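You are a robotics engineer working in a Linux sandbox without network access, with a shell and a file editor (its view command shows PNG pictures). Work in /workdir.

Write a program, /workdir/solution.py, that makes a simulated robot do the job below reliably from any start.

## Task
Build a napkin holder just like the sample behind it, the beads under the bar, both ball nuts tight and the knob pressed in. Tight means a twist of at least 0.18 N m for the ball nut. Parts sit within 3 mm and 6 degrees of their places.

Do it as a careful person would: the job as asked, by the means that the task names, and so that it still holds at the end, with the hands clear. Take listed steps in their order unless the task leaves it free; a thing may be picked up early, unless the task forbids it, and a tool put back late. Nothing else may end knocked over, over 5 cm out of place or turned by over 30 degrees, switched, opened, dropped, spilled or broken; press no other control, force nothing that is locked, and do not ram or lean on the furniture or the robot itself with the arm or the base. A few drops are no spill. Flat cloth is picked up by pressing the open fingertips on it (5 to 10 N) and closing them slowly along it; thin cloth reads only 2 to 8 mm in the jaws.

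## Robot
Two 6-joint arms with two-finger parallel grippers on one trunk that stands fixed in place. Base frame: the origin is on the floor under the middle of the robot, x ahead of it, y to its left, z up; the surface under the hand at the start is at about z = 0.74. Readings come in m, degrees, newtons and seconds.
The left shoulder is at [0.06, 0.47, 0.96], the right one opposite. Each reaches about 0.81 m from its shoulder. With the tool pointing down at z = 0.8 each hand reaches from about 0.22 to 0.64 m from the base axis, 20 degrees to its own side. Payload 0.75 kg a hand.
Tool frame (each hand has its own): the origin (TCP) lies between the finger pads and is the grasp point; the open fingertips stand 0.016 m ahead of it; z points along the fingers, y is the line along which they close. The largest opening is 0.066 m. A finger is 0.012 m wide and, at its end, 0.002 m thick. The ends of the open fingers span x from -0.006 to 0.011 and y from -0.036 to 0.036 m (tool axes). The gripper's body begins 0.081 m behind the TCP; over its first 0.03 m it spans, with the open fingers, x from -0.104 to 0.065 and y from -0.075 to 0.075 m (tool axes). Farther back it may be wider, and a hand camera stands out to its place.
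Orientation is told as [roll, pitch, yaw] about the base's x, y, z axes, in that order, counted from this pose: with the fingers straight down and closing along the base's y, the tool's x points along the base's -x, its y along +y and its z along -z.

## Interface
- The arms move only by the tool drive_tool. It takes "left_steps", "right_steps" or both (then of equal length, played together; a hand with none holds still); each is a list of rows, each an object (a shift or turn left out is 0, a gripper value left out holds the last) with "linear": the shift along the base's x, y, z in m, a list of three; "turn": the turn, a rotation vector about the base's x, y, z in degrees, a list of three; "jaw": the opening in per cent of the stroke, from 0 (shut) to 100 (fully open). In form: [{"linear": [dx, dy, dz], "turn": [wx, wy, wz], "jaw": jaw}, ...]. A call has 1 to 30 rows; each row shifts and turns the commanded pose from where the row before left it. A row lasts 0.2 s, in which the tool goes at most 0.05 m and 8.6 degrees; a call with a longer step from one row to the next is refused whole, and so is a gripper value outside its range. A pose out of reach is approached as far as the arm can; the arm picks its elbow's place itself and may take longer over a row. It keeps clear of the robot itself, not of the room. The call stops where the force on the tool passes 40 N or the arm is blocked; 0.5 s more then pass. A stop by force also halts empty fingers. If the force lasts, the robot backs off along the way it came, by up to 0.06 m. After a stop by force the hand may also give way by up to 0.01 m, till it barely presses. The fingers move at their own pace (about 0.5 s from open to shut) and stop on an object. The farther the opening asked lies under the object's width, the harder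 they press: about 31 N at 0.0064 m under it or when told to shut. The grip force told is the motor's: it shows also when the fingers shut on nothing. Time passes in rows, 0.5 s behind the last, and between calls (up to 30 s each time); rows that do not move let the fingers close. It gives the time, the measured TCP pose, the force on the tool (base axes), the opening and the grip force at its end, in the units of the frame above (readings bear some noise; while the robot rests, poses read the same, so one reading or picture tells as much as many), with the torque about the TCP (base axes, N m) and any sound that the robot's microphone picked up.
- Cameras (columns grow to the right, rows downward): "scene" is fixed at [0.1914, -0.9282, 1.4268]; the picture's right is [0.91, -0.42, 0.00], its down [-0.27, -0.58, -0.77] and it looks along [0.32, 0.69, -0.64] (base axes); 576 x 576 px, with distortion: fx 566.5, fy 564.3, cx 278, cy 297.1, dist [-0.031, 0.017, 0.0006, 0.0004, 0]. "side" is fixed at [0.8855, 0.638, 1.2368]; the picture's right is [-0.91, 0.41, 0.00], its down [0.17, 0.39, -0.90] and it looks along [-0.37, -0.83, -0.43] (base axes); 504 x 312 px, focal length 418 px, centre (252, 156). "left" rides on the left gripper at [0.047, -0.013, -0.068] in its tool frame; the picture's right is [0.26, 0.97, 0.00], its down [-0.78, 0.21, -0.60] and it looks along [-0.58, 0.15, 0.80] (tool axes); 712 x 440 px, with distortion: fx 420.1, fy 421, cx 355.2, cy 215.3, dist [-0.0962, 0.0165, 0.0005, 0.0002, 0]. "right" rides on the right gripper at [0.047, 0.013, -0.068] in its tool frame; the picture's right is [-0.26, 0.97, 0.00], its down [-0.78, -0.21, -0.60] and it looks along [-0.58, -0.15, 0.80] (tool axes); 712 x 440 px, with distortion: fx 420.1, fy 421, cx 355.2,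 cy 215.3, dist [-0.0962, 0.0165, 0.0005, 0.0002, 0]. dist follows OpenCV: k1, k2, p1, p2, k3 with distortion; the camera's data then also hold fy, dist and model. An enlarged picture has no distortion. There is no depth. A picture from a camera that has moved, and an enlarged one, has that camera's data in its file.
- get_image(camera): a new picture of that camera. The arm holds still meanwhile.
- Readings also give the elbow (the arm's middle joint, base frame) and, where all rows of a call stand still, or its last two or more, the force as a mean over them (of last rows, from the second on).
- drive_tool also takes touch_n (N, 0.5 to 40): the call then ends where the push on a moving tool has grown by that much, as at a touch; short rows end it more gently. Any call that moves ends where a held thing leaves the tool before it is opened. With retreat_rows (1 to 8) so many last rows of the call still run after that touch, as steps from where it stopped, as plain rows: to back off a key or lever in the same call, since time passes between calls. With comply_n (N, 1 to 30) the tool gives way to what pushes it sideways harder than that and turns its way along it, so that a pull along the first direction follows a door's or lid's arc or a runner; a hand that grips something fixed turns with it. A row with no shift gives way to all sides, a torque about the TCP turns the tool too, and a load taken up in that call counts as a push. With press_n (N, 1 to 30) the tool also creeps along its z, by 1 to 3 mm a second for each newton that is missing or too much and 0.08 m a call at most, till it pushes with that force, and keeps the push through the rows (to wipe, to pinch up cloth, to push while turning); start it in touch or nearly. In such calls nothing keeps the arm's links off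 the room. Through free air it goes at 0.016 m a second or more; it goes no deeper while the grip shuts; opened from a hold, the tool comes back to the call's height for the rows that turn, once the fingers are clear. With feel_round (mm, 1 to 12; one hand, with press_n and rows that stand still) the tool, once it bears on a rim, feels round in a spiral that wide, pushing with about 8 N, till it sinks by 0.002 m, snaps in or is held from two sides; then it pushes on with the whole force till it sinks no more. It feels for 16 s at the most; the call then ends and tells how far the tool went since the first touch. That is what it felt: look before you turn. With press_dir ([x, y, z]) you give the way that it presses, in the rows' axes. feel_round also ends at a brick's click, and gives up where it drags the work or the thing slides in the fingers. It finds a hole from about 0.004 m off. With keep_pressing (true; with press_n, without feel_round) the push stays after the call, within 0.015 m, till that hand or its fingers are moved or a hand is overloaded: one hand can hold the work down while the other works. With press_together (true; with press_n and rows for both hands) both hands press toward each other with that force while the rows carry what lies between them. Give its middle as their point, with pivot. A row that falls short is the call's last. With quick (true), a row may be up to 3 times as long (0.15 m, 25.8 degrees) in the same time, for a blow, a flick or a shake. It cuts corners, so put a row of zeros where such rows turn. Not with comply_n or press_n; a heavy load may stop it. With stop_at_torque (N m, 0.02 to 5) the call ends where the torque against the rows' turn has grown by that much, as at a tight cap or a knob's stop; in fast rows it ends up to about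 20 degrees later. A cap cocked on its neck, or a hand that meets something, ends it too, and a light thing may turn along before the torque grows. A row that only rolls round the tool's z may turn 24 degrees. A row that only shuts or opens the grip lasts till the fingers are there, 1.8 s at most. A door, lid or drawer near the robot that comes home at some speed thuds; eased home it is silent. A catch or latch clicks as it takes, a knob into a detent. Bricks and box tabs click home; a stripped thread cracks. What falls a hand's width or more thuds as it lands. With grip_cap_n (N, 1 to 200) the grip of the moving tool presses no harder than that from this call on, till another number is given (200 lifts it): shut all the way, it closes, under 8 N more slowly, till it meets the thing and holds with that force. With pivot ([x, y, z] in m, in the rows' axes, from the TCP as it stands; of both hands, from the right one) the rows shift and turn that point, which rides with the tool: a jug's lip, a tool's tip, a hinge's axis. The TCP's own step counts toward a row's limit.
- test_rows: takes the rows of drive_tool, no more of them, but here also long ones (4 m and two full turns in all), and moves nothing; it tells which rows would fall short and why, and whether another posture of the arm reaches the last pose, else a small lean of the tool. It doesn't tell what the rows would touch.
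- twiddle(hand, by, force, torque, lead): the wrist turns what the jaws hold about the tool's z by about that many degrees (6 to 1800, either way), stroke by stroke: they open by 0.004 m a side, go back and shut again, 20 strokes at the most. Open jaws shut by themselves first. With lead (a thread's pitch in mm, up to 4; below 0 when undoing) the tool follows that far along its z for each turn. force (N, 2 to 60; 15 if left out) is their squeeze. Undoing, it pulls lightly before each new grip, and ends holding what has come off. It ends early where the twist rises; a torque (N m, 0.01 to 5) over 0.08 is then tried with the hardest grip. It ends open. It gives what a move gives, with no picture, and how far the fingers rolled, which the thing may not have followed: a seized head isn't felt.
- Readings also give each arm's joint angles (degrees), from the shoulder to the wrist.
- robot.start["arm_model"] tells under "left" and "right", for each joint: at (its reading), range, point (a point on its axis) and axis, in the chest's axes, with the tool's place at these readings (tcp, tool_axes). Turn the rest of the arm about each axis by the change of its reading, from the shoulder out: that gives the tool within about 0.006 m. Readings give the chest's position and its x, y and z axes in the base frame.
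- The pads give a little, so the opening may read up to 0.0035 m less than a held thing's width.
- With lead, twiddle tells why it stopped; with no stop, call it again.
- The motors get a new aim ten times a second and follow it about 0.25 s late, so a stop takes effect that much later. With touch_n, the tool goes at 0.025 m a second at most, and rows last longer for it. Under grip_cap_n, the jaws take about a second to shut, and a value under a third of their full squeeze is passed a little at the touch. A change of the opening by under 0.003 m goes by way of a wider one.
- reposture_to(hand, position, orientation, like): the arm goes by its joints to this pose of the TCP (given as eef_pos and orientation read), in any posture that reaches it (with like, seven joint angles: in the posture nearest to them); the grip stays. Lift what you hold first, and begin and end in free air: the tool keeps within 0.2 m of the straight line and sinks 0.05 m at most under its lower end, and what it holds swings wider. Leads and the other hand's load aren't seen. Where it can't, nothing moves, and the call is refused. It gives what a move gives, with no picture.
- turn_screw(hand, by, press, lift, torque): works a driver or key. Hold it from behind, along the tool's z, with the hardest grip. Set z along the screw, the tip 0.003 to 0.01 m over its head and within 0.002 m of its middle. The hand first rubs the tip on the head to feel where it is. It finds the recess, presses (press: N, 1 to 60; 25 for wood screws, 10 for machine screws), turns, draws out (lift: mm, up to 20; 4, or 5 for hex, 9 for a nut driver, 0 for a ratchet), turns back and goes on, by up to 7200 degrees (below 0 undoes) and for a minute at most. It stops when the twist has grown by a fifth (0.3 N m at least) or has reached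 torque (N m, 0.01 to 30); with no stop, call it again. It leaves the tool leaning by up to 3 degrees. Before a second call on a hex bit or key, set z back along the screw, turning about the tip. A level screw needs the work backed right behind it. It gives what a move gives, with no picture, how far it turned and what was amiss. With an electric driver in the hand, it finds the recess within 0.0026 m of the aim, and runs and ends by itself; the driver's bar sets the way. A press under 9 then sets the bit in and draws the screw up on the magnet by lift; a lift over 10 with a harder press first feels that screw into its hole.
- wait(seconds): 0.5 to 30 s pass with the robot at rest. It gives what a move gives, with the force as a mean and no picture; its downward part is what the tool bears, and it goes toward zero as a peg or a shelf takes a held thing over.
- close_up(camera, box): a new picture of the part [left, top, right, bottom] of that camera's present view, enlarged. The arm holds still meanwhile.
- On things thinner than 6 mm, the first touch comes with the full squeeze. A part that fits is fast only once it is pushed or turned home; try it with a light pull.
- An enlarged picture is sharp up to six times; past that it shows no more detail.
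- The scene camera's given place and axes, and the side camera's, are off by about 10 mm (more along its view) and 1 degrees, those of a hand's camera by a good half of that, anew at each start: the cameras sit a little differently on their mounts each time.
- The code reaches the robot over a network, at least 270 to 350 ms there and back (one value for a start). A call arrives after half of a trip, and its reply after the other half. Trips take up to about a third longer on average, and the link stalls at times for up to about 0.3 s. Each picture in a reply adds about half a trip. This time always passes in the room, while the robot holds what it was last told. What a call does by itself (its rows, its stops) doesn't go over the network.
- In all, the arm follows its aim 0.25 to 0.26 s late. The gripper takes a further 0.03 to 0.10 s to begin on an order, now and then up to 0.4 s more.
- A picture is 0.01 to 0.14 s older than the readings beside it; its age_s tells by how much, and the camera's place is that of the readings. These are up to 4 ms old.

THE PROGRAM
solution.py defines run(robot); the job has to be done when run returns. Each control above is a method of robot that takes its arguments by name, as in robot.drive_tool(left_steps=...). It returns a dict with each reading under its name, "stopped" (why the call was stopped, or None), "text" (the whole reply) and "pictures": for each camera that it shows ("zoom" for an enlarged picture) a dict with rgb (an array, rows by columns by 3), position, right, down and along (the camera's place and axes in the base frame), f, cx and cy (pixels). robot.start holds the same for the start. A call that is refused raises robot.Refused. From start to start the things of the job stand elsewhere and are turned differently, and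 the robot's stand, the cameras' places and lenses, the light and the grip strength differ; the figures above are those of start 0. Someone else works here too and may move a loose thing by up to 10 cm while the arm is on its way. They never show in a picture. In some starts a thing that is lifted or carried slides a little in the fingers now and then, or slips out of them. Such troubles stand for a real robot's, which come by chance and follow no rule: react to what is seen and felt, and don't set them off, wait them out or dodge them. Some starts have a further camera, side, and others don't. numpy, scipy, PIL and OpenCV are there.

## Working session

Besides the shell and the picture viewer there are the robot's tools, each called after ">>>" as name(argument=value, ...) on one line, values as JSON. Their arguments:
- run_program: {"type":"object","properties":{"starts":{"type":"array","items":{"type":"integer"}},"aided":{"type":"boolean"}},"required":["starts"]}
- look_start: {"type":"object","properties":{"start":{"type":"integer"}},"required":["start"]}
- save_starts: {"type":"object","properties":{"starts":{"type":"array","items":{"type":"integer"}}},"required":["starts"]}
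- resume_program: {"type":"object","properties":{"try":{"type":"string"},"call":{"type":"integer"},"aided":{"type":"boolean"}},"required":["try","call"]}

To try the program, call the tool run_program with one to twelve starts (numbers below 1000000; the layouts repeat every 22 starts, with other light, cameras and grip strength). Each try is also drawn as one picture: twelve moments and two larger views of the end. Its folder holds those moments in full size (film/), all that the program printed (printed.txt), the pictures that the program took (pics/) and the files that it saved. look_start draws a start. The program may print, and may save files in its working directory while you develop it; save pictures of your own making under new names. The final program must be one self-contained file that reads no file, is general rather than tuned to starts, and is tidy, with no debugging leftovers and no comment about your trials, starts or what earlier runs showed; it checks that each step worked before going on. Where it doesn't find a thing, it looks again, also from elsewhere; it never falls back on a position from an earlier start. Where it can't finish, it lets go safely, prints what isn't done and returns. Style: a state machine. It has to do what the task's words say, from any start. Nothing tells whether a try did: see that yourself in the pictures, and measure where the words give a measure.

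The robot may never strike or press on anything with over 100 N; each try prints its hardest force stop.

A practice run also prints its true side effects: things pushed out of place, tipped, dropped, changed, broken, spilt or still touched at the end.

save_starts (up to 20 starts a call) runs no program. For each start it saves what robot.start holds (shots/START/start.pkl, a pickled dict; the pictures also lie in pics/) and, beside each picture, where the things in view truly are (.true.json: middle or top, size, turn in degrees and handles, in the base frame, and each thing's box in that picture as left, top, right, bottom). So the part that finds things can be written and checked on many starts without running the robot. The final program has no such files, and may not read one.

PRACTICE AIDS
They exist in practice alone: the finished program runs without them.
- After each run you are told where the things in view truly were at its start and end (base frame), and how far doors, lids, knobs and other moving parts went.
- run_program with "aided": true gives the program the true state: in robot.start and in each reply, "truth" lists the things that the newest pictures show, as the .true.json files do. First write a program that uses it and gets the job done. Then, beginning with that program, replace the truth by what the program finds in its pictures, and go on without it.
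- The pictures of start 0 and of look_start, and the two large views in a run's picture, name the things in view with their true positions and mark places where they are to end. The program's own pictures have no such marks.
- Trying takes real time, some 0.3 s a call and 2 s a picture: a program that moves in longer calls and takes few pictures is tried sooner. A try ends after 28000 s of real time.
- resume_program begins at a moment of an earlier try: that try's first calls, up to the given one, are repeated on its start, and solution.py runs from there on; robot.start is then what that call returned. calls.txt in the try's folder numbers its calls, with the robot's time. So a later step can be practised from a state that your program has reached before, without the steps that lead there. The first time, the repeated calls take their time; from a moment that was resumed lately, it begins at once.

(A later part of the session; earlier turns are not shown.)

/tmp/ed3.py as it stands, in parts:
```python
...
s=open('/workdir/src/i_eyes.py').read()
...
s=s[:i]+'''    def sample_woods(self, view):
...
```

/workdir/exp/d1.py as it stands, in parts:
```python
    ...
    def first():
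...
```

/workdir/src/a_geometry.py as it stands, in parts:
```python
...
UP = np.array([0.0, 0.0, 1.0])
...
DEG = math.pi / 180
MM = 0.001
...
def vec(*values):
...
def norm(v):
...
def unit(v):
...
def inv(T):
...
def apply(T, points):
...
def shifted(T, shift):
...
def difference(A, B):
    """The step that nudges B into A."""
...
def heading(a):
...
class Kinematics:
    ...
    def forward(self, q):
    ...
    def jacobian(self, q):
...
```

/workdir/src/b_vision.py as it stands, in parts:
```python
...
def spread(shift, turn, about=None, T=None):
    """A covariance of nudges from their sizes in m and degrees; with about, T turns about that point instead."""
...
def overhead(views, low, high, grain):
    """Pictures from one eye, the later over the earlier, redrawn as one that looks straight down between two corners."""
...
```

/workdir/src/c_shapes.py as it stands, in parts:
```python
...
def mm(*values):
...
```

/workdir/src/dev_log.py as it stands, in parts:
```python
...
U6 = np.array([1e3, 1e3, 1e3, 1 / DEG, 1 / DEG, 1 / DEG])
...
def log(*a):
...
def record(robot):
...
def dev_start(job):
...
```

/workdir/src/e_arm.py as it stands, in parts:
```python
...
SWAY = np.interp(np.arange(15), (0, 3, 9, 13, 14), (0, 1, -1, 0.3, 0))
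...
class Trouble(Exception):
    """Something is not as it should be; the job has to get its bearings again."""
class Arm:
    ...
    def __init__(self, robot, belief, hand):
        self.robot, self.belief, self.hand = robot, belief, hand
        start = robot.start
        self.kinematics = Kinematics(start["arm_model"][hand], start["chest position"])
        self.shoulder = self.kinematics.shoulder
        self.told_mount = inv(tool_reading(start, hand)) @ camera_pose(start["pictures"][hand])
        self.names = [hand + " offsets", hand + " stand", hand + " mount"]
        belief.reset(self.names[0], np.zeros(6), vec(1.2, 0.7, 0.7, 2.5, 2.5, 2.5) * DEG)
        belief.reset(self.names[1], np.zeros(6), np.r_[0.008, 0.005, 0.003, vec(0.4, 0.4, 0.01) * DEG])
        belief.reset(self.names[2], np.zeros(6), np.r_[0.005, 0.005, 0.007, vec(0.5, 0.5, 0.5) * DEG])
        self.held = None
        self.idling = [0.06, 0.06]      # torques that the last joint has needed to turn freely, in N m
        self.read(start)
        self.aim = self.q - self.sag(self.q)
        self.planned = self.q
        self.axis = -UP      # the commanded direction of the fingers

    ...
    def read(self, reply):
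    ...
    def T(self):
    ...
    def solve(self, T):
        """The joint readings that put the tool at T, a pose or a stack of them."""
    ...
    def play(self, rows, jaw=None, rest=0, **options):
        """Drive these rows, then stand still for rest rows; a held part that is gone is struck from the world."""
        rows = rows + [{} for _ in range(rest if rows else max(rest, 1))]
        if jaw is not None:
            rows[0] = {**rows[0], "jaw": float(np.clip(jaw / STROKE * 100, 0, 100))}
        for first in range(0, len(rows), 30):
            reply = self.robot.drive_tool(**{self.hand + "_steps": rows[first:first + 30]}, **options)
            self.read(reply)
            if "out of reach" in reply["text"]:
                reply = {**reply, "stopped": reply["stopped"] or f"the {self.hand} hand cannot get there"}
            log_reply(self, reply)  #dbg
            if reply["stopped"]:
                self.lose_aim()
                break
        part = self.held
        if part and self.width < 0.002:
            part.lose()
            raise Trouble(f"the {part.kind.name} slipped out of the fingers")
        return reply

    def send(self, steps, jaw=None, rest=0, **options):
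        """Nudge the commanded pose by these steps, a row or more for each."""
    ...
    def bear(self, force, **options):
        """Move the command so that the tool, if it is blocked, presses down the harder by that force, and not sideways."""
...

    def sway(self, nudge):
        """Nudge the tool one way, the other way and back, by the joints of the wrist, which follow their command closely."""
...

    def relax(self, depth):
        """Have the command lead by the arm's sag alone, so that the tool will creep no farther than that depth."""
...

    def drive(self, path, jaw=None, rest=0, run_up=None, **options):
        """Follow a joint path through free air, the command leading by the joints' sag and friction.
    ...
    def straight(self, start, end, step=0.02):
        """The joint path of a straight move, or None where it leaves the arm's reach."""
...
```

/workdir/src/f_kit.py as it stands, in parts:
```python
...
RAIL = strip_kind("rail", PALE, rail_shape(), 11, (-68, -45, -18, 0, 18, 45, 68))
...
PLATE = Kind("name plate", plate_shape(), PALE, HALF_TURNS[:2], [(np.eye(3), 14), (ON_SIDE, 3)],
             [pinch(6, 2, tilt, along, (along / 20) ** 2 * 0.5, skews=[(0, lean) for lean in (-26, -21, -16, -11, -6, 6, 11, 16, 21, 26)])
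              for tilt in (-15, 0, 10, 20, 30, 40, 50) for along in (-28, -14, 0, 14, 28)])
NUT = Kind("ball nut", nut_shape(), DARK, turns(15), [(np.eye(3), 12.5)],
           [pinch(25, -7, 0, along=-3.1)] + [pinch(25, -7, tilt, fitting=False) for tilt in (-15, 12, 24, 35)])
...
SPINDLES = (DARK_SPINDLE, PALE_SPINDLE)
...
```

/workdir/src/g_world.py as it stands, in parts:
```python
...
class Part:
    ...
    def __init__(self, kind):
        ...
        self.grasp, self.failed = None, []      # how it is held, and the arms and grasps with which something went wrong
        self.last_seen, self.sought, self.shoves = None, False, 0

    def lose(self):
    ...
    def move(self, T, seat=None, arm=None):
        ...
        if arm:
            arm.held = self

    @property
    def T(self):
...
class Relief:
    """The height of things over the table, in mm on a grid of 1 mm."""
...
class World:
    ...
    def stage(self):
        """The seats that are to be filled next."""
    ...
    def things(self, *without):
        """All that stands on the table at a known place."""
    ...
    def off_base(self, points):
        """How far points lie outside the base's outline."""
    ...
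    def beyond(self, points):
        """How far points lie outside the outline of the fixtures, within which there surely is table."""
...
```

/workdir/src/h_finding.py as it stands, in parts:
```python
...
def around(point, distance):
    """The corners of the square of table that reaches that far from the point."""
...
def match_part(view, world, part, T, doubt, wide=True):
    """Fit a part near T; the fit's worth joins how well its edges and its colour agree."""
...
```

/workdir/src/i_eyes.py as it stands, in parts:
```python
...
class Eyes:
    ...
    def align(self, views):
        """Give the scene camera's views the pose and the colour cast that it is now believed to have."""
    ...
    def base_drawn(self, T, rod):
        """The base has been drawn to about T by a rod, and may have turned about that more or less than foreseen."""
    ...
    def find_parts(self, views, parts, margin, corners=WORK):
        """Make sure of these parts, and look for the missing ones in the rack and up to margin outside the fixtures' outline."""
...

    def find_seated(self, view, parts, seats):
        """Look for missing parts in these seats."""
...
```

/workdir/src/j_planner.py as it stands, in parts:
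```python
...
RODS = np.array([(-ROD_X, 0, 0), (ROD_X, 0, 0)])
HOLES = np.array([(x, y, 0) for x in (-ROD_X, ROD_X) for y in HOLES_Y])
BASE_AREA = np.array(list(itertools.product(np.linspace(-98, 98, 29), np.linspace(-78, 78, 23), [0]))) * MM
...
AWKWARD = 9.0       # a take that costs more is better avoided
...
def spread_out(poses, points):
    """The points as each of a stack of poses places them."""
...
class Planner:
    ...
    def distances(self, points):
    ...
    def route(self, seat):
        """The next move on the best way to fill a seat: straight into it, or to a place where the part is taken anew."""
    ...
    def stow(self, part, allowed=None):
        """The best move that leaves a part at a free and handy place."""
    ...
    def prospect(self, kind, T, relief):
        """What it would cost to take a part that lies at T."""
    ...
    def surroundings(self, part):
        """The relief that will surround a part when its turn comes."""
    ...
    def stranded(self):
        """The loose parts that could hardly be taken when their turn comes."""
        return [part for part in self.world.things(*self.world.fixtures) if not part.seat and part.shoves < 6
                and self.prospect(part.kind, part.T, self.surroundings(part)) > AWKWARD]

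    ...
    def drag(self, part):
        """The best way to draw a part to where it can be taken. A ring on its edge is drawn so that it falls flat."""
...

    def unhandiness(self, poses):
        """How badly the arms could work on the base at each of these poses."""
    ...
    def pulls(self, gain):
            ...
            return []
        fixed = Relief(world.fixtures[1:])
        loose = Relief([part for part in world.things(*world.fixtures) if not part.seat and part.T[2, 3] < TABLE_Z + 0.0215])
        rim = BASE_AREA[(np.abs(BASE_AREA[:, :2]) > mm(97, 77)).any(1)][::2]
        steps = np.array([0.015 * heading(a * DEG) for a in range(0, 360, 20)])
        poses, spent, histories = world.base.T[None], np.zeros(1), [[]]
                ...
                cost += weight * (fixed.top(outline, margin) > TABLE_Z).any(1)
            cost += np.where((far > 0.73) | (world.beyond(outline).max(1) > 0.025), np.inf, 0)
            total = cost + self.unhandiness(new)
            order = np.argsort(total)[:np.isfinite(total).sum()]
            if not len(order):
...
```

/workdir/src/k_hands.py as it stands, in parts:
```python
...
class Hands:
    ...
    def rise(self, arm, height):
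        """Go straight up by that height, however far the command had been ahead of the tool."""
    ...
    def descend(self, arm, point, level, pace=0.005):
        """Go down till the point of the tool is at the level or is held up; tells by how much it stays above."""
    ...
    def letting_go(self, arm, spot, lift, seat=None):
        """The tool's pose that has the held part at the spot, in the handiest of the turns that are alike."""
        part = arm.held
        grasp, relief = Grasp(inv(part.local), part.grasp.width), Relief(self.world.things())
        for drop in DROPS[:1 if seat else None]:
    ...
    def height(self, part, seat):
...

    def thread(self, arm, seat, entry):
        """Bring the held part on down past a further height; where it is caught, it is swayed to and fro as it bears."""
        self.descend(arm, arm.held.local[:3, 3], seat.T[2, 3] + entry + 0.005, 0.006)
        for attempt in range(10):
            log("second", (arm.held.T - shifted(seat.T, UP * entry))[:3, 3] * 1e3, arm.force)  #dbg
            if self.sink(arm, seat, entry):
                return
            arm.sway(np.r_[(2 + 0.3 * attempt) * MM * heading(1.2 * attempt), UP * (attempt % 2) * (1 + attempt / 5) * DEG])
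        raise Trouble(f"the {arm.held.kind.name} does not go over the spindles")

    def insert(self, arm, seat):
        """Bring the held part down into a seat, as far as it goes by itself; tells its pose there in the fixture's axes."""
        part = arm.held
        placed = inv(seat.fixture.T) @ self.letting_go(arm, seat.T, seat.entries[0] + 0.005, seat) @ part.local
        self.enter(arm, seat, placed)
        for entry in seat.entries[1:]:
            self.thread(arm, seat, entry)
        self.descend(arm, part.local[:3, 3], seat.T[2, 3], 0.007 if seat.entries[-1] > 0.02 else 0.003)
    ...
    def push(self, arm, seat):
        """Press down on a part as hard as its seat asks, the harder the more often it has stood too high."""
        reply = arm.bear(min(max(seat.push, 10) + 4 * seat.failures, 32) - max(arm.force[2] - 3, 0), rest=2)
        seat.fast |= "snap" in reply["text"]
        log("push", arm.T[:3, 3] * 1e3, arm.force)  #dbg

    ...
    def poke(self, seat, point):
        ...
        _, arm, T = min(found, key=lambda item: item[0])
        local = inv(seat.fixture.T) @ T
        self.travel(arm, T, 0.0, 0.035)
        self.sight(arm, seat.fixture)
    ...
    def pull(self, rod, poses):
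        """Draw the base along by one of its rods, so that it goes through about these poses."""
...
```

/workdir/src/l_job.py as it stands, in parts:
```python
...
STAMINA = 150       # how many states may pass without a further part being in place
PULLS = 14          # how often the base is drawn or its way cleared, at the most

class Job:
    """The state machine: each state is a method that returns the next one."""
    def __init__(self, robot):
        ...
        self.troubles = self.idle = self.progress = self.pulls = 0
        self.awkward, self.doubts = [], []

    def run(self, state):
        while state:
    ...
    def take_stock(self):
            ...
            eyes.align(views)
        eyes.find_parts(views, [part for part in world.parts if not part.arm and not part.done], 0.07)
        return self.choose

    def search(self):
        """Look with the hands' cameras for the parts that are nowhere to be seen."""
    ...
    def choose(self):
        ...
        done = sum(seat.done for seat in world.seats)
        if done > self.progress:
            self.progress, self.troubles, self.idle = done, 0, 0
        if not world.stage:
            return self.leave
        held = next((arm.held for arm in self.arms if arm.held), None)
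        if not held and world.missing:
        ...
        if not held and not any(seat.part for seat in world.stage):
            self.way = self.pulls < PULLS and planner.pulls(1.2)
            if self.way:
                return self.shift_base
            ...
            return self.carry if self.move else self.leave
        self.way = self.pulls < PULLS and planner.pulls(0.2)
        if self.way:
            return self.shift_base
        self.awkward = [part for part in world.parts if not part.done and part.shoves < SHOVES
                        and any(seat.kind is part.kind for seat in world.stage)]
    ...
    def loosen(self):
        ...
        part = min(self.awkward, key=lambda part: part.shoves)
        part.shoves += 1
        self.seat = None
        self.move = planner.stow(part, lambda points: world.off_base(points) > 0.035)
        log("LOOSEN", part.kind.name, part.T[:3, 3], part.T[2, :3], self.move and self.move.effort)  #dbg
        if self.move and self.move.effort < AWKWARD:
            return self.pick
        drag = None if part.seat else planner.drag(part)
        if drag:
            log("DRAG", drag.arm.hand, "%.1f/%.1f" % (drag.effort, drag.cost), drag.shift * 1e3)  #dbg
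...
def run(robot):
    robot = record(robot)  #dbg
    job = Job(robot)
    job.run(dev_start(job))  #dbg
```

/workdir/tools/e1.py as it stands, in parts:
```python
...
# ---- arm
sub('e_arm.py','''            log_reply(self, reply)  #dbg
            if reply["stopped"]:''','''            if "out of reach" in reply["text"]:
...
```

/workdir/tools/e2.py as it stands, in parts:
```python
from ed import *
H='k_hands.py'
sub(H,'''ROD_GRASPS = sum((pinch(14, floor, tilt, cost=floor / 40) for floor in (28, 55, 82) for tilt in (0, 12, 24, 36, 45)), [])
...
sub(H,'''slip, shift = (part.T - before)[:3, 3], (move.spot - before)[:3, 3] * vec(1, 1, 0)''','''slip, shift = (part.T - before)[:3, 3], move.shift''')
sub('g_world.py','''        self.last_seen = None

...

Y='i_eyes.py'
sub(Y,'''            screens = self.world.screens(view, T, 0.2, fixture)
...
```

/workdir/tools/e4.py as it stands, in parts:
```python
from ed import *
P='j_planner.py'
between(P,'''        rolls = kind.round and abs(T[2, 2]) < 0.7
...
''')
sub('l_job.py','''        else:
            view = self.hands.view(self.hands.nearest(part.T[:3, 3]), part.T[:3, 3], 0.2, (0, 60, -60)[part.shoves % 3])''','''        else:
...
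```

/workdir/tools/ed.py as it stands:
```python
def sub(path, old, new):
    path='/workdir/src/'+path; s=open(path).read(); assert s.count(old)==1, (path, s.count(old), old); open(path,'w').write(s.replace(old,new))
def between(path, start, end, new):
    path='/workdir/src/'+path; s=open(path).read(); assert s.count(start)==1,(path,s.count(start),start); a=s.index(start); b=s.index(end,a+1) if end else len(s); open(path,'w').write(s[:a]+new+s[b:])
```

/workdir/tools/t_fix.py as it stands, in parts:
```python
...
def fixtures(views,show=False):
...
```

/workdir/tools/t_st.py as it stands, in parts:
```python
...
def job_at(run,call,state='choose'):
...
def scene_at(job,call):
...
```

```bash
cd /workdir/tools; cat > /tmp/e30.py <<'EOF'
from ed import *
# 1 snap
sub('e_arm.py','''        self.held = None
        self.idling''','''        self.held, self.snapped = None, False
        self.idling''')
sub('e_arm.py','''            self.read(reply)
            if "out of reach"''','''            self.read(reply)
            self.snapped |= "snap" in reply["text"]
            if "out of reach"''')
sub('k_hands.py','''        reply = arm.bear(min(max(seat.push, 10) + 4 * seat.failures, 32) - max(arm.force[2] - 3, 0), rest=2)
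        seat.fast |= "snap" in reply["text"]
''','''        arm.bear(min(max(seat.push, 10) + 4 * seat.failures, 32) - max(arm.force[2] - 3, 0), rest=2)
        seat.fast |= arm.snapped
''')
sub('k_hands.py','''        part = arm.held
        placed = inv(seat.fixture.T) @ self.letting_go''','''        part, arm.snapped = arm.held, False
        placed = inv(seat.fixture.T) @ self.letting_go''')
sub('k_hands.py','''        local = inv(seat.fixture.T) @ T
        self.travel''','''        local, arm.snapped = inv(seat.fixture.T) @ T, False
        self.travel''')
# 2 thread
between('e_arm.py','    def sway(self, nudge):','    def relax(','''    def sway(self, nudge, depth):
        """Sink by that depth, nudging the tool to and fro by the joints of the wrist, which follow their command closely."""
        J, weights = self.kinematics.jacobian(self.q), vec(1, 1, 1, 0.03, 0.03, 0.1)
        wrist = np.r_[0, 0, 0, np.linalg.lstsq(J[:, 3:] * weights[:, None], nudge * weights, rcond=None)[0]]
        change = np.linalg.solve(J, np.r_[-UP * depth, 0, 0, 0])
        aims = self.aim + np.outer(SWAY, wrist) + np.outer(np.linspace(0, 1, len(SWAY)), change)
        commands, self.planned = [self.kinematics.forward(aim) for aim in aims], self.planned + change
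        return self.send([difference(b, a) for a, b in zip(commands, commands[1:])])

''')
between('k_hands.py','    def thread(','    def insert(','''    def thread(self, arm, seat, entry):
        """Sway the held part slowly down past a further height; where it is caught and bears hard, it is eased off first."""
        part = arm.held
        self.descend(arm, part.local[:3, 3], seat.T[2, 3] + entry + 0.003, 0.006)
        for attempt in range(20):
            log("second", (part.T - shifted(seat.T, UP * entry))[:3, 3] * 1e3, arm.force)  #dbg
            if self.height(part, seat) < entry - 0.003:
                return
            if arm.force[2] > 6.5 + 0.3 * attempt:
                self.rise(arm, 0.004)
                arm.drive(arm.straight(arm.T, shifted(arm.T, -UP * 0.0015), 0.002) or [])
                log("eased", (part.T - shifted(seat.T, UP * entry))[:3, 3] * 1e3, arm.force)  #dbg
            arm.sway(np.r_[(2.3 + 0.1 * attempt) * MM * heading(1.2 * attempt), UP * (attempt % 2) * DEG], 0.0022)
        self.rise(arm, 0.025)
        raise Trouble(f"the {part.kind.name} does not go over the spindles")

''')
# 3, 4 pulls
between('j_planner.py','    def unhandiness(','        fixed = Relief(world.fixtures[1:])','''    def hindrance(self, poses):
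        """How much the base's rods, at each of these poses, would stand in the way of a hand that reaches out for a stuck part."""
        rods, cost = spread_out(poses, RODS)[..., :2], np.zeros(len(poses))
        for place in (part.T[:3, 3] for part in self.world.things(*self.world.fixtures) if part.stuck):
            inward = min(((arm.shoulder - place)[:2] for arm in self.arms), key=norm)
            lane = place[:2] + np.clip((rods - place[:2]) @ unit(inward), 0, 0.2)[..., None] * unit(inward)
            cost += 300 * np.maximum(0.095 - np.linalg.norm(rods - lane, axis=-1), 0).sum(1) * (norm(inward) > 0.6)
        return cost

    def unhandiness(self, poses):
        """How badly the arms could work on the base at each of these poses."""
        world = self.world
        rods, holes = self.distances(spread_out(poses, RODS)), self.distances(spread_out(poses, HOLES))
        shared = np.minimum(holes.max(0).min(1), self.distances(np.array([seat.T[:3, 3] for seat in world.stores[:8]])).max(0).min())
        nut_side = self.distances(world.tray.T[:3, 3]).argmin()
        return (150 * np.maximum(rods.min(0) - 0.558, 0).sum(1) + 12 * np.maximum(rods[nut_side] - 0.558, 0).sum(1)
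                + 2 * (rods.min(0) > 0.564).sum(1) + 100 * np.maximum(rods[nut_side] - 0.62, 0).sum(1)
                + 50 * np.maximum(holes.min(0) - 0.635, 0).sum(1) + 50 * np.maximum(shared - 0.635, 0))

    def shortfall(self, poses):
        """How far, with the base at each of these poses, the next seats would be from the arms that can get at their parts."""
        world, costs = self.world, []
        for seat, part in itertools.product(world.stage, world.things(*world.fixtures)):
            if part.kind is seat.kind and not part.done:
                reach = self.distances(part.T[:3, 3])
                distance = self.distances(spread_out(poses, seat.local[None, :3, 3]))[reach < max(reach.min(), 0.64) + MM]
                costs.append(150 * np.maximum(distance.min(0)[:, 0] - (0.548 if seat.kind is NUT else 0.58), 0))
        return np.min(costs or [np.zeros(len(poses))], 0)

    def pulls(self, flaw, gain):
        """The pulls on its rods that best rid the base's place of a flaw, each as the rod's index and the base's pose after it.

        There are none unless they gain that much."""
        world = self.world
        rim = BASE_AREA[(np.abs(BASE_AREA[:, :2]) > mm(97, 77)).any(1)][::2]

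        def badness(poses):
            overhang = np.maximum(world.beyond(spread_out(poses, rim)).max(1) - 0.025, 0)
            return flaw(poses) + self.hindrance(poses) + 150 * overhang
        best = badness(world.base.T[None])[0] - gain, []
        if best[0] < 0:
            return []
''')
sub('j_planner.py','''        rim = BASE_AREA[(np.abs(BASE_AREA[:, :2]) > mm(97, 77)).any(1)][::2]
        steps =''','''        steps =''')
sub('j_planner.py','''            cost += np.where((far > 0.73) | (world.beyond(outline).max(1) > 0.025), np.inf, 0)
            total = cost + self.unhandiness(new)
''','''            cost += np.where((far > 0.73) | (world.beyond(spread_out(new, RODS)).max(1) > 0.015), np.inf, 0)
            total = cost + badness(new)
''')
sub('j_planner.py','''                and self.prospect(part.kind, part.T, self.surroundings(part)) > AWKWARD]''','''                and (part.stuck or self.prospect(part.kind, part.T, self.surroundings(part)) > AWKWARD)]''')
sub('g_world.py','''        self.last_seen, self.sought, self.shoves = None, False, 0
''','''        self.last_seen, self.sought = None, False
        self.shoves, self.stuck = 0, False      # the efforts made to get at it, and whether no way to move it was found
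''')
sub('g_world.py','''        if arm:
            arm.held = self
''','''        if arm:
            arm.held, self.stuck = self, False
''')
sub('l_job.py','''            self.way = self.pulls < PULLS and planner.pulls(1.2)
''','''            self.way = self.pulls < PULLS and not self.makeshift and planner.pulls(planner.unhandiness, 1.2 + 0.4 * self.pulls)
''')
sub('l_job.py','''        self.way = self.pulls < PULLS and planner.pulls(0.2)
        if self.way:
            return self.shift_base
''','''        self.way = self.pulls < PULLS and planner.pulls(planner.shortfall, 0.2)
        if self.way:
            self.makeshift = True
            return self.shift_base
''')
sub('l_job.py','''        self.awkward, self.doubts = [], []
''','''        self.awkward, self.doubts = [], []
        self.makeshift = False      # whether the base has had to be drawn for the sake of a single seat
''')
sub('l_job.py','''        else:
            part.shoves += 1
            view =''','''        else:
            part.shoves, part.stuck = part.shoves + 1, True
            view =''')
sub('l_job.py','''        if self.move and self.move.effort < AWKWARD:
            return self.pick
''','''        if self.move and self.move.effort < AWKWARD:
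            part.shoves += 2
            return self.pick
''')
sub('l_job.py','PULLS = 14 ','PULLS = 20 ')
EOF
PYTHONPATH=. python3 /tmp/e30.py; cd ..; sed -n 85,124p src/dev_log.py; cat src/h_finding.py | sed -n 1,126p | grep -n "def " ; sed -n '/^def match_part/,/^def /p' src/h_finding.py; sed -n '/^def steep/,/^def /p' src/*.py
```

```text
def note_state(job, state):
    log("STATE", state.__name__, "t=%.0f cpu=%.0f" % (_LOG.get("t", 0), _time.process_time()))
    w = job.world
    if not w.parts:
        return
    every = w.stores + _LOG.setdefault("seats", w.seats)
    def grasp(p):
        return p.grasp and next((i for i, g in enumerate(p.kind.grasps) if g is p.grasp), None)
    snap = dict(state=state.__name__, belief=(job.belief.mean, job.belief.covariance, job.belief.slots), outline=w.outline,
                scene=job.eyes.told_scene, casts=job.eyes.casts,
                arms=[{k: v for k, v in vars(a).items() if k in ("aim", "planned", "axis", "q", "width", "told_mount", "kinematics_state")} | {"kin": vars(a.kinematics)} for a in job.arms],
                parts=[(p.local, every.index(p.seat) if p.seat else None, job.arms.index(p.arm) if p.arm else None, grasp(p)) for p in w.parts],
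                done=[s.done for s in every], seat=every.index(job.seat) if job.seat else None, arm=job.arms.index(job.arm) if job.arm else None)
    _pickle.dump(snap, open("snap_%04d_%s.pkl" % (_LOG["robot"].count, state.__name__), "wb"))


def load_state(job, path):
    snap = _pickle.load(open(path, "rb"))
    w = job.world
    job.belief.mean, job.belief.covariance, job.belief.slots = snap["belief"]
    w.lay_out([DARK_SPINDLE, PALE_SPINDLE, PALE_SPINDLE, DARK_SPINDLE] * 2)
    w.outline = snap["outline"]
    job.eyes.casts = snap.get("casts", job.eyes.casts)
    every = w.stores + _LOG.setdefault("seats", w.seats)
    for a, d in zip(job.arms, snap["arms"]):
        vars(a.kinematics).update(d.pop("kin"))
        vars(a).update(d)
    for p, (local, seat, arm, g) in zip(w.parts, snap["parts"]):
        p.local, p.seat, p.arm = local, None if seat is None else every[seat], None if arm is None else job.arms[arm]
        p.grasp = None if g is None else p.kind.grasps[g]
        if p.seat:
            p.seat.part = p
        if p.arm:
            p.arm.held = p
    for s, d in zip(every, snap["done"]):
        s.done = d
    job.seat = None if snap["seat"] is None else every[snap["seat"]]
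    job.arm = None if snap["arm"] is None else job.arms[snap["arm"]]
    return getattr(job, snap["state"])

9:def around(point, distance):
14:def tiles(view, pixels):
30:def share(view, tint, size):
35:def within(view, pixels):
43:def steep(view, points):
49:def paleness(view, pixels):
56:def spot_fixture(views, fixture, members, corners, taken):
78:def match_part(view, world, part, T, doubt, wide=True):
87:def identify(view, world, relief, part, pixel, turned):
105:def spot_part(view, world, part, rests, most, zone):
def match_part(view, world, part, T, doubt, wide=True):
    """Fit a part near T; the fit's worth joins how well its edges and its colour agree."""
    fit = locate(view, part.members, T, doubt, world.screens(view, T, part.kind.length / 2 + 0.01, part), wide)
    inside = within(view, fit.pixels) & (view.rgb.min(2) < GLARE)
    colour = view.tinted(part.kind.tint)[inside].sum() / (inside.sum() + 1)
    fit.worth = fit.support * min(1.0, 0.4 + colour) * min(1.0, 0.5 + fit.count / 50) - 0.008 * fit.cost
    return fit


def identify(view, world, relief, part, pixel, turned):
def steep(view, points):
    """Whether the view looks down on each point steeply enough to tell what lies there."""
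    sight = points - view.T[:3, 3]
    return np.linalg.norm(sight[..., :2], axis=-1) < -1.15 * sight[..., 2]


def paleness(view, pixels):
```

```bash
cd /workdir/tools; cat > /tmp/e31.py <<'EOF'
from ed import *
sub('j_planner.py','''(0.548 if seat.kind is NUT else 0.58), 0))''','''0.548, 0))''')
sub('i_eyes.py','''    def find_seated(''','''    def review(self, views):
        """See whether the spindles that no rail holds still stand; those that don't seem to have to be checked again."""
        world = self.world
        flat = overhead(views, *around(world.base.T[:3, 3], 0.2), 0.001)
        rails = [seat.local[0, 3] for seat in world.seats if seat.kind is RAIL and seat.part]
        for seat in world.seats:
            if seat.done and seat.kind in SPINDLES and seat.local[0, 3] not in rails:
                fit = match_part(flat, world, seat.part, seat.T, spread(0.001, 0.5), False)
                log("review", seat.kind.name, "%.2f %.2f/%d" % (fit.worth, fit.support, fit.count))  #dbg
                seat.done = fit.support > 0.5

    def find_seated(''')
sub('l_job.py','''        eyes.find_parts(views, [part for part in world.parts if not part.arm and not part.done], 0.07)
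        return self.choose
''','''        eyes.find_parts(views, [part for part in world.parts if not part.arm and not part.done], 0.07)
        eyes.review(views)
        return self.choose
''')
sub('l_job.py','''        if done > self.progress:
            self.progress, self.troubles, self.idle = done, 0, 0
''','''        if done > self.progress:
            for seat in world.seats:
                seat.done &= not (self.troubles and seat.kind is PLATE)     # nothing holds it, so it may have been disturbed
            self.progress, self.troubles, self.idle = done, 0, 0
''')
EOF
PYTHONPATH=. python3 /tmp/e31.py; cd ..; tools/build.sh exp/empty.py; cat tools/lib.py | head -30; grep -c . /dev/null; for r in runs/02[789]_*; do grep -H "STATE take_stock" $r/out.txt | awk -F'[][]' '$2>300{print $1,$2}' ; done
```

```text
import sys,time,os
sys.path.insert(0,'/workdir/tools')
from logs import *; from mont import mont
for _f in sorted(os.listdir('/workdir/src')):
    if _f[1]=='_' and _f.endswith('.py'): exec(compile(open('/workdir/src/'+_f).read(),_f,'exec'))
exec(open('/workdir/src/dev_log.py').read())
U6=np.array([1e3,1e3,1e3,1/DEG,1/DEG,1/DEG])
def draw(view,members,T,others=(),im=None,col=(0,255,0),sc=2,gamma=0.6):
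    if im is None:
        im=cv2.resize(view.rgb[:,:,::-1],None,fx=sc,fy=sc,interpolation=cv2.INTER_CUBIC); im=np.ascontiguousarray((255*(im/255.)**gamma).astype(np.uint8))
    P,N,s,o=contour(view,members,T,others,3.0)
    if len(P):
        for p in view.project(apply(T,P)): cv2.circle(im,tuple(np.round(((p+.5)*sc-.5)*16).astype(int).tolist()),int(10*max(1,sc/2)),col,-1,cv2.LINE_AA,4)
    return im
def reading(r,h): return pose(r[h+'_eef_pos'],Rotation.from_euler('xyz',r[h+'_orientation'],degrees=True).as_matrix()@TOOL_DOWN)
from scipy.spatial import cKDTree
def dense(view,members,T):
    eye=apply(inv(T),view.T[:3,3]); Ps=[];Ns=[]
    for sh,M in members:
        P,N,_=sh.outline(apply(inv(M),eye)); Ps.append(apply(M,P)); Ns.append(N@M[:3,:3].T)
    P=np.vstack(Ps); N=unit(((np.vstack(Ns)@T[:3,:3].T)@view.T[:3,:3])[:,:2])
    return view.project(apply(T,P)),N
def fit_params(make,G,keys,data,iters=4,reach=3,eps=5e-5,verbose=True):
    """data: list of [view,T,cov,others,extra]; make(G,extra)->members"""
    G=dict(G)
    for it in range(iters):
        A=np.eye(len(keys))/0.003**2; b=np.zeros(len(keys)); sup=[]
        cache={}
        for d in data:
            view,T,cov,others,ex=d
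0
runs/028_start2202/out.txt: 541
runs/028_start2202/out.txt: 644
runs/028_start2205/out.txt: 321
runs/028_start2205/out.txt: 347
runs/028_start2205/out.txt: 824
runs/028_start2205/out.txt: 843
runs/028_start2205/out.txt: 862
runs/028_start2213/out.txt: 619
runs/028_start2213/out.txt: 646
runs/028_start2213/out.txt: 670
runs/028_start2213/out.txt: 726
runs/028_start2213/out.txt: 753
runs/028_start2213/out.txt: 810
runs/028_start2213/out.txt: 829
runs/028_start2213/out.txt: 856
runs/028_start2213/out.txt: 882
runs/028_start2213/out.txt: 910
runs/028_start2213/out.txt: 934
runs/028_start2213/out.txt: 958
runs/028_start2213/out.txt: 983
runs/028_start2214/out.txt: 549
runs/028_start2214/out.txt: 572
runs/028_start2214/out.txt: 596
runs/028_start2217/out.txt: 372
runs/028_start2217/out.txt: 651
runs/028_start2217/out.txt: 674
runs/028_start2217/out.txt: 690
runs/028_start2217/out.txt: 704
runs/028_start2217/out.txt: 725
runs/028_start2217/out.txt: 739
runs/028_start2217/out.txt: 753
runs/028_start2217/out.txt: 767
runs/029_start4400/out.txt: 321
runs/029_start4400/out.txt: 322
runs/029_start4400/out.txt: 353
runs/029_start4400/out.txt: 522
runs/029_start4400/out.txt: 713
runs/029_start4400/out.txt: 714
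runs/029_start4400/out.txt: 829
runs/029_start4400/out.txt: 867
runs/029_start4400/out.txt: 881
runs/029_start4400/out.txt: 952
runs/029_start4402/out.txt: 586
runs/029_start4406/out.txt: 535
runs/029_start4406/out.txt: 536
runs/029_start4406/out.txt: 772
runs/029_start4406/out.txt: 804
runs/029_start4408/out.txt: 753
```

```bash
cd /workdir/tools; cat > t_rev.py <<'EOF'
from t_st import *
import re
for run,call in [a.split(':') for a in sys.argv[1:]]:
    call=int(call)
    txt=open('/workdir/runs/%s/out.txt'%run).read()
    end=min(int(m) for m in re.findall(r'\[(\d+)\] confirm base',txt) if int(m)>call)
    fs=[f for f in sorted(glob.glob('/workdir/runs/%s/snap_*.pkl'%run)) if int(f.split('snap_')[1][:4])>=end]
    f=fs[0]; job=job_at(run,int(f.split('snap_')[1][:4]),f.split('snap_')[1][5:-4]); views=scene_at(job,end); job.eyes.align(views)
    w=job.world; flat=overhead(views,*around(w.base.T[:3,3],0.2),0.001)
    rails=[seat.local[0,3] for seat in w.seats if seat.kind is RAIL and seat.part]
    out=[]
    for seat in w.seats:
        if seat.kind in SPINDLES and seat.local[0,3] not in rails:
            p=seat.part or next(p for p in w.parts if p.kind is seat.kind)
            fit=match_part(flat,w,p,seat.T,spread(0.001,0.5),False)
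            out.append('%s%.2f/%d'%('+' if seat.done else '-',fit.support,fit.count))
    print(run,call,*out)
EOF
python3 t_rev.py 029_start4400:522 029_start4400:713 029_start4400:829 029_start4400:867 029_start4400:952 029_start4402:586 029_start4406:535 029_start4408:753 028_start2202:541 028_start2202:644 028_start2214:549 028_start2213:619 028_start2217:651 028_start2205:824 2>&1 | tail -20
```

```text
029_start4400 522 +0.96/103 +0.86/106 +0.87/88 -0.07/103 +0.93/90 +0.92/93 -0.34/78 -0.10/96
029_start4400 713 +0.95/109 +0.85/101 +0.92/93 +0.91/103 +0.94/86 +0.87/92 +0.89/86 +0.91/76
029_start4400 829 +0.12/105 +0.65/107 +0.90/85 +0.93/106
029_start4400 867 +0.06/99 +0.69/99 +0.88/81 +0.93/113
029_start4400 952 +0.07/99 +0.67/104 +0.90/91 +0.92/111
029_start4402 586 +0.69/52 +0.86/46 +0.73/56 +0.84/45
029_start4406 535 +0.77/40 +0.87/42 +0.78/49 +0.84/40
029_start4408 753
028_start2202 541 +0.82/53 +0.84/51 +0.82/56 +0.83/49 +0.82/38 +0.84/38 +0.87/42 +0.84/44
028_start2202 644
028_start2214 549
028_start2213 619
028_start2217 651 +0.90/61 +0.84/52 +0.87/62 +0.90/77 +0.90/58 +0.83/68 +0.93/55 +0.85/89
028_start2205 824
```

```bash
cd /workdir/tools; cat > /tmp/tp.py <<'EOF'
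from t_st import *
def show(job,flaw,gain):
    w=job.world; pl=job.planner; t=time.time()
    p=pl.pulls(flaw,gain); T=p[-1][1] if p else w.base.T
    print([int(r) for r,_ in p],difference(T,w.base.T)*U6,pl.distances(apply(T,RODS)).ravel(),flaw(w.base.T[None]),flaw(T[None]),pl.hindrance(np.array([w.base.T,T])),'%.1fs'%(time.time()-t))
    return p
print(sorted(glob.glob('/workdir/runs/029_start4408/snap_10*choose*'))[:4])
job=job_at('029_start4408',1020); w=job.world; pl=job.planner
print([s.kind.name for s in w.stage],[p.T[:3,3] for p in w.parts if not p.done])
for i in range(6):
    m=pl.route(w.stage[0]); print('route',m and (m.arm.hand,m.cost,m.final))
    if m: break
    p=show(job,pl.shortfall,0.2)
    if not p: break
    T=[T for _,T in itertools.takewhile(lambda pull: pull[0]==p[0][0],p[:5])][-1]; job.eyes.base_drawn(T,p[0][0])
job=job_at('029_start4412',133); w=job.world; pl=job.planner
st=pl.stranded(); print([(p.kind.name,p.T[:3,3]) for p in st])
for p in st: p.stuck=True
for i in range(8):
    p=show(job,pl.unhandiness,1.2+0.4*i)
    if not p: break
    T=[T for _,T in itertools.takewhile(lambda pull: pull[0]==p[0][0],p[:5])][-1]; job.eyes.base_drawn(T,p[0][0])
for p in st:
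    m=pl.stow(p,lambda points: w.off_base(points)>0.035); d=pl.drag(p); print(p.kind.name,m and m.effort,d and (d.effort,d.shift))
EOF
PYTHONPATH=. python3 /tmp/tp.py 2>&1 | tail -30
```

```text
Traceback (most recent call last):
  File "/tmp/tp.py", line 1, in <module>
    from t_st import *
  File "/workdir/tools/t_st.py", line 2, in <module>
    from lib import *
  File "/workdir/tools/lib.py", line 3, in <module>
    from logs import *; from mont import mont
    ^^^^^^^^^^^^^^^^^^
  File "/workdir/tools/logs.py", line 1, in <module>
    import pickle,cv2,numpy as np
ModuleNotFoundError: No module named 'cv2'
```

```bash
cd /workdir/tools; PYTHONPATH=.:$PYTHONPATH python3 /tmp/tp.py 2>&1 | tail -30
```

```text
['/workdir/runs/029_start4408/snap_1000_choose.pkl', '/workdir/runs/029_start4408/snap_1020_choose.pkl', '/workdir/runs/029_start4408/snap_1042_choose.pkl', '/workdir/runs/029_start4408/snap_1062_choose.pkl']
['ball nut'] [array([ 0.48, -0.37,  0.77]), array([ 0.42, -0.3 ,  0.76])]
route None
[0, 0, 0, 1, 1, 1, 1, 0, 0, 1, 1, 1, 0, 0, 0, 0] [  0.87 -14.53   0.     0.     0.    54.63] [0.58 0.71 0.55 0.62] [12.45] [0.] [0. 0.] 0.6s
route None
[0, 0, 0, 1, 1, 1, 1, 1, 1, 1, 0, 0, 0, 0] [18.58  1.06  0.    0.    0.   47.65] [0.59 0.71 0.55 0.62] [7.74] [0.] [0. 0.] 0.6s
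route None
[1, 1, 1, 1, 1, 1, 1, 0, 0, 0, 0, 0] [43.56  2.14  0.    0.    0.   41.26] [0.59 0.71 0.54 0.62] [3.71] [0.] [0. 0.] 0.6s
route None
[1, 1, 1, 0, 0, 0, 0] [  7.3  -24.86   0.     0.     0.    23.28] [0.59 0.71 0.55 0.62] [6.81] [0.] [0. 0.] 0.6s
route None
[0, 0, 0, 0] [-22.2  -31.69   0.     0.     0.    14.32] [0.59 0.71 0.55 0.63] [8.53] [0.] [0. 0.] 0.6s
route ('right', np.float64(0.07954249499782151), True)
[('collar', array([ 0.57, -0.03,  0.74]))]
[0, 0, 0, 0, 0, 0, 0, 0, 1, 1, 1] [34.08 19.44  0.    0.    0.   34.63] [0.78 0.62 0.55 0.56] [0.84] [0.01] [17.76  9.34] 0.7s
[0, 0, 0, 1, 1, 1] [-5.83  3.85  0.    0.    0.   20.71] [0.78 0.62 0.55 0.56] [6.43] [0.] [12.26  9.42] 0.7s
[1, 1, 1, 1] [-22.31 -16.34   0.     0.     0.    10.37] [0.78 0.62 0.55 0.56] [9.84] [0.08] [9.98 9.01] 0.7s
[] [0. 0. 0. 0. 0. 0.] [0.78 0.62 0.55 0.56] [0.08] [0.08] [9.01 9.01] 0.7s
collar None (np.float64(1.416752424017574), array([-0.03,  0.05,  0.  ]))
```

```bash
cd /workdir/tools; (timeout 500 python3 t_mock.py 12 2>&1 >/dev/null | tail -5) & (timeout 500 python3 t_mock.py 18 2>&1 >/dev/null | tail -5); wait; grep -c second /tmp/mock12.txt /tmp/mock18.txt; grep -E "TROUBLE|PULLS|LOOSEN|NO ROUTE|Not done" /tmp/mock12.txt /tmp/mock18.txt | cut -c1-150 | head -30
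```

```text
    
  File "l_job.py", line 99, in take_stock
  File "i_eyes.py", line 265, in review
  File "b_vision.py", line 435, in overhead
TypeError: 'NoneType' object is not subscriptable
    
  File "l_job.py", line 99, in take_stock
  File "i_eyes.py", line 265, in review
  File "b_vision.py", line 435, in overhead
TypeError: 'NoneType' object is not subscriptable
/tmp/mock12.txt:0
/tmp/mock18.txt:0
```

```bash
cd /workdir/tools; grep -n "find_parts" t_mock.py | head -3; sed -i 's/^\(\s*\)def find_parts(/\1def review(s,views): pass\n\1def find_parts(/' t_mock.py;  (timeout 560 python3 t_mock.py 12 2>&1 >/dev/null | tail -5) & (timeout 560 python3 t_mock.py 18 2>&1 >/dev/null | tail -5); wait; grep -c second /tmp/mock12.txt /tmp/mock18.txt; grep -E "TROUBLE|PULLS|LOOSEN|NO ROUTE|Not done" /tmp/mock12.txt /tmp/mock18.txt | cut -c1-150 | head -30
```

```text
45:    E.look=look; E.displays=lambda *a:True; E.refind=refind; E.check_hold=lambda v,a:True; E.find_parts=lambda *a:None; E.scene_views=lambda *a:None
    
  File "l_job.py", line 99, in take_stock
  File "i_eyes.py", line 265, in review
  File "b_vision.py", line 435, in overhead
TypeError: 'NoneType' object is not subscriptable
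    
  File "l_job.py", line 99, in take_stock
  File "i_eyes.py", line 265, in review
  File "b_vision.py", line 435, in overhead
TypeError: 'NoneType' object is not subscriptable
/tmp/mock12.txt:0
/tmp/mock18.txt:0
```

```bash
cd /workdir/tools; sed -i 's/E.find_parts=lambda \*a:None;/E.find_parts=lambda *a:None; E.review=lambda *a:None;/' t_mock.py;  (timeout 560 python3 t_mock.py 12 2>&1 >/dev/null | tail -5) & (timeout 560 python3 t_mock.py 18 2>&1 >/dev/null | tail -5); wait; grep -c second /tmp/mock12.txt /tmp/mock18.txt; grep -E "TROUBLE|PULLS|LOOSEN|NO ROUTE|Not done" /tmp/mock12.txt /tmp/mock18.txt | cut -c1-150 | head -30
```

```text
18 time 905 calls 362 cpu 8 moves 22 pulls 0 []
12 time 1180 calls 453 cpu 12 moves 27 pulls 2 ['LOOSEN collar [ 0.57 -0.04  0.74] [0. 0. 1.] 1.94']
/tmp/mock12.txt:16
/tmp/mock18.txt:16
/tmp/mock12.txt:[11] PULLS [1, 1, 1, 1, 1, 1, 1] [-33.05 -75.13   0.     0.     0.    11.17]
/tmp/mock12.txt:[19] PULLS [1, 1] [ -5.76 -24.43   0.     0.     0.     2.24]
/tmp/mock12.txt:[27] LOOSEN collar [ 0.57 -0.04  0.74] [0. 0. 1.] 1.94
```

```bash
cd /workdir/tools; cat > /tmp/e32.py <<'EOF'
from ed import *
sub('l_job.py','''    robot = record(robot)  #dbg
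    job = Job(robot)
    job.run(dev_start(job))  #dbg
''','''    job = Job(robot)
    job.run(job.survey)
''')
EOF
PYTHONPATH=.:$PYTHONPATH python3 /tmp/e32.py; cat >> ../src/dev_log.py <<'EOF'


def run(robot):
    robot = record(robot)
    job = Job(robot)
    job.run(dev_start(job))
EOF
cd ..; sed -n 126,150p src/dev_log.py; grep -n "dev_offset" src/*.py | head; cat > tools/build.sh <<'EOF'
#!/bin/bash
# build.sh [dev file]: without an argument, the final program
cd /workdir
if [ -z "$1" ]; then cat src/[a-z]_*.py | grep -v "#dbg$" > solution.py; else cat src/[a-z]_*.py src/dev_log.py "$@" > solution.py; fi
python3 -c "import ast;ast.parse(open('/workdir/solution.py').read())"
EOF
tools/build.sh; wc solution.py; grep -n -E "\blog\(|note_|U6|dbg|dev_" solution.py | head; tools/build.sh exp/empty.py; cp -r src bak/src_030; tail -5 solution.py
```

```text
def start_number():
    return int(_os.getcwd().split("start")[-1].split("_")[0])


def dev_start(job):
    if RESUME:
        return load_state(job, "/workdir/runs/%s/snap_%04d_%s.pkl" % RESUME)
    return job.survey


def truth(*names):
    t = _LOG["reply"].get("truth") or []
    t = t.get("things", []) if isinstance(t, dict) else t
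    return [{k: v for k, v in x.items() if k not in ("size", "box", "foot_top_z")} for x in t if any(n in x["name"] for n in names)]


def said(reply):
    return [l for l in reply["text"].split("\n") if not l.startswith(("left_", "right_", "chest", "time")) and "joints allow" not in l]


def dev_offset(part):
    return np.zeros(3)


def run(robot):
src/dev_log.py:146:def dev_offset(part):
  3058  20073 159678 solution.py
385:            red, green, blue = np.log(self.smooth + 4).transpose(2, 0, 1)
1622:            self.casts[camera].append(np.median(-np.diff(np.log(view.sample(pixels) + 4)), 0) - BOARD_HUES)
def run(robot):
    robot = record(robot)
    job = Job(robot)
    job.run(dev_start(job))
```

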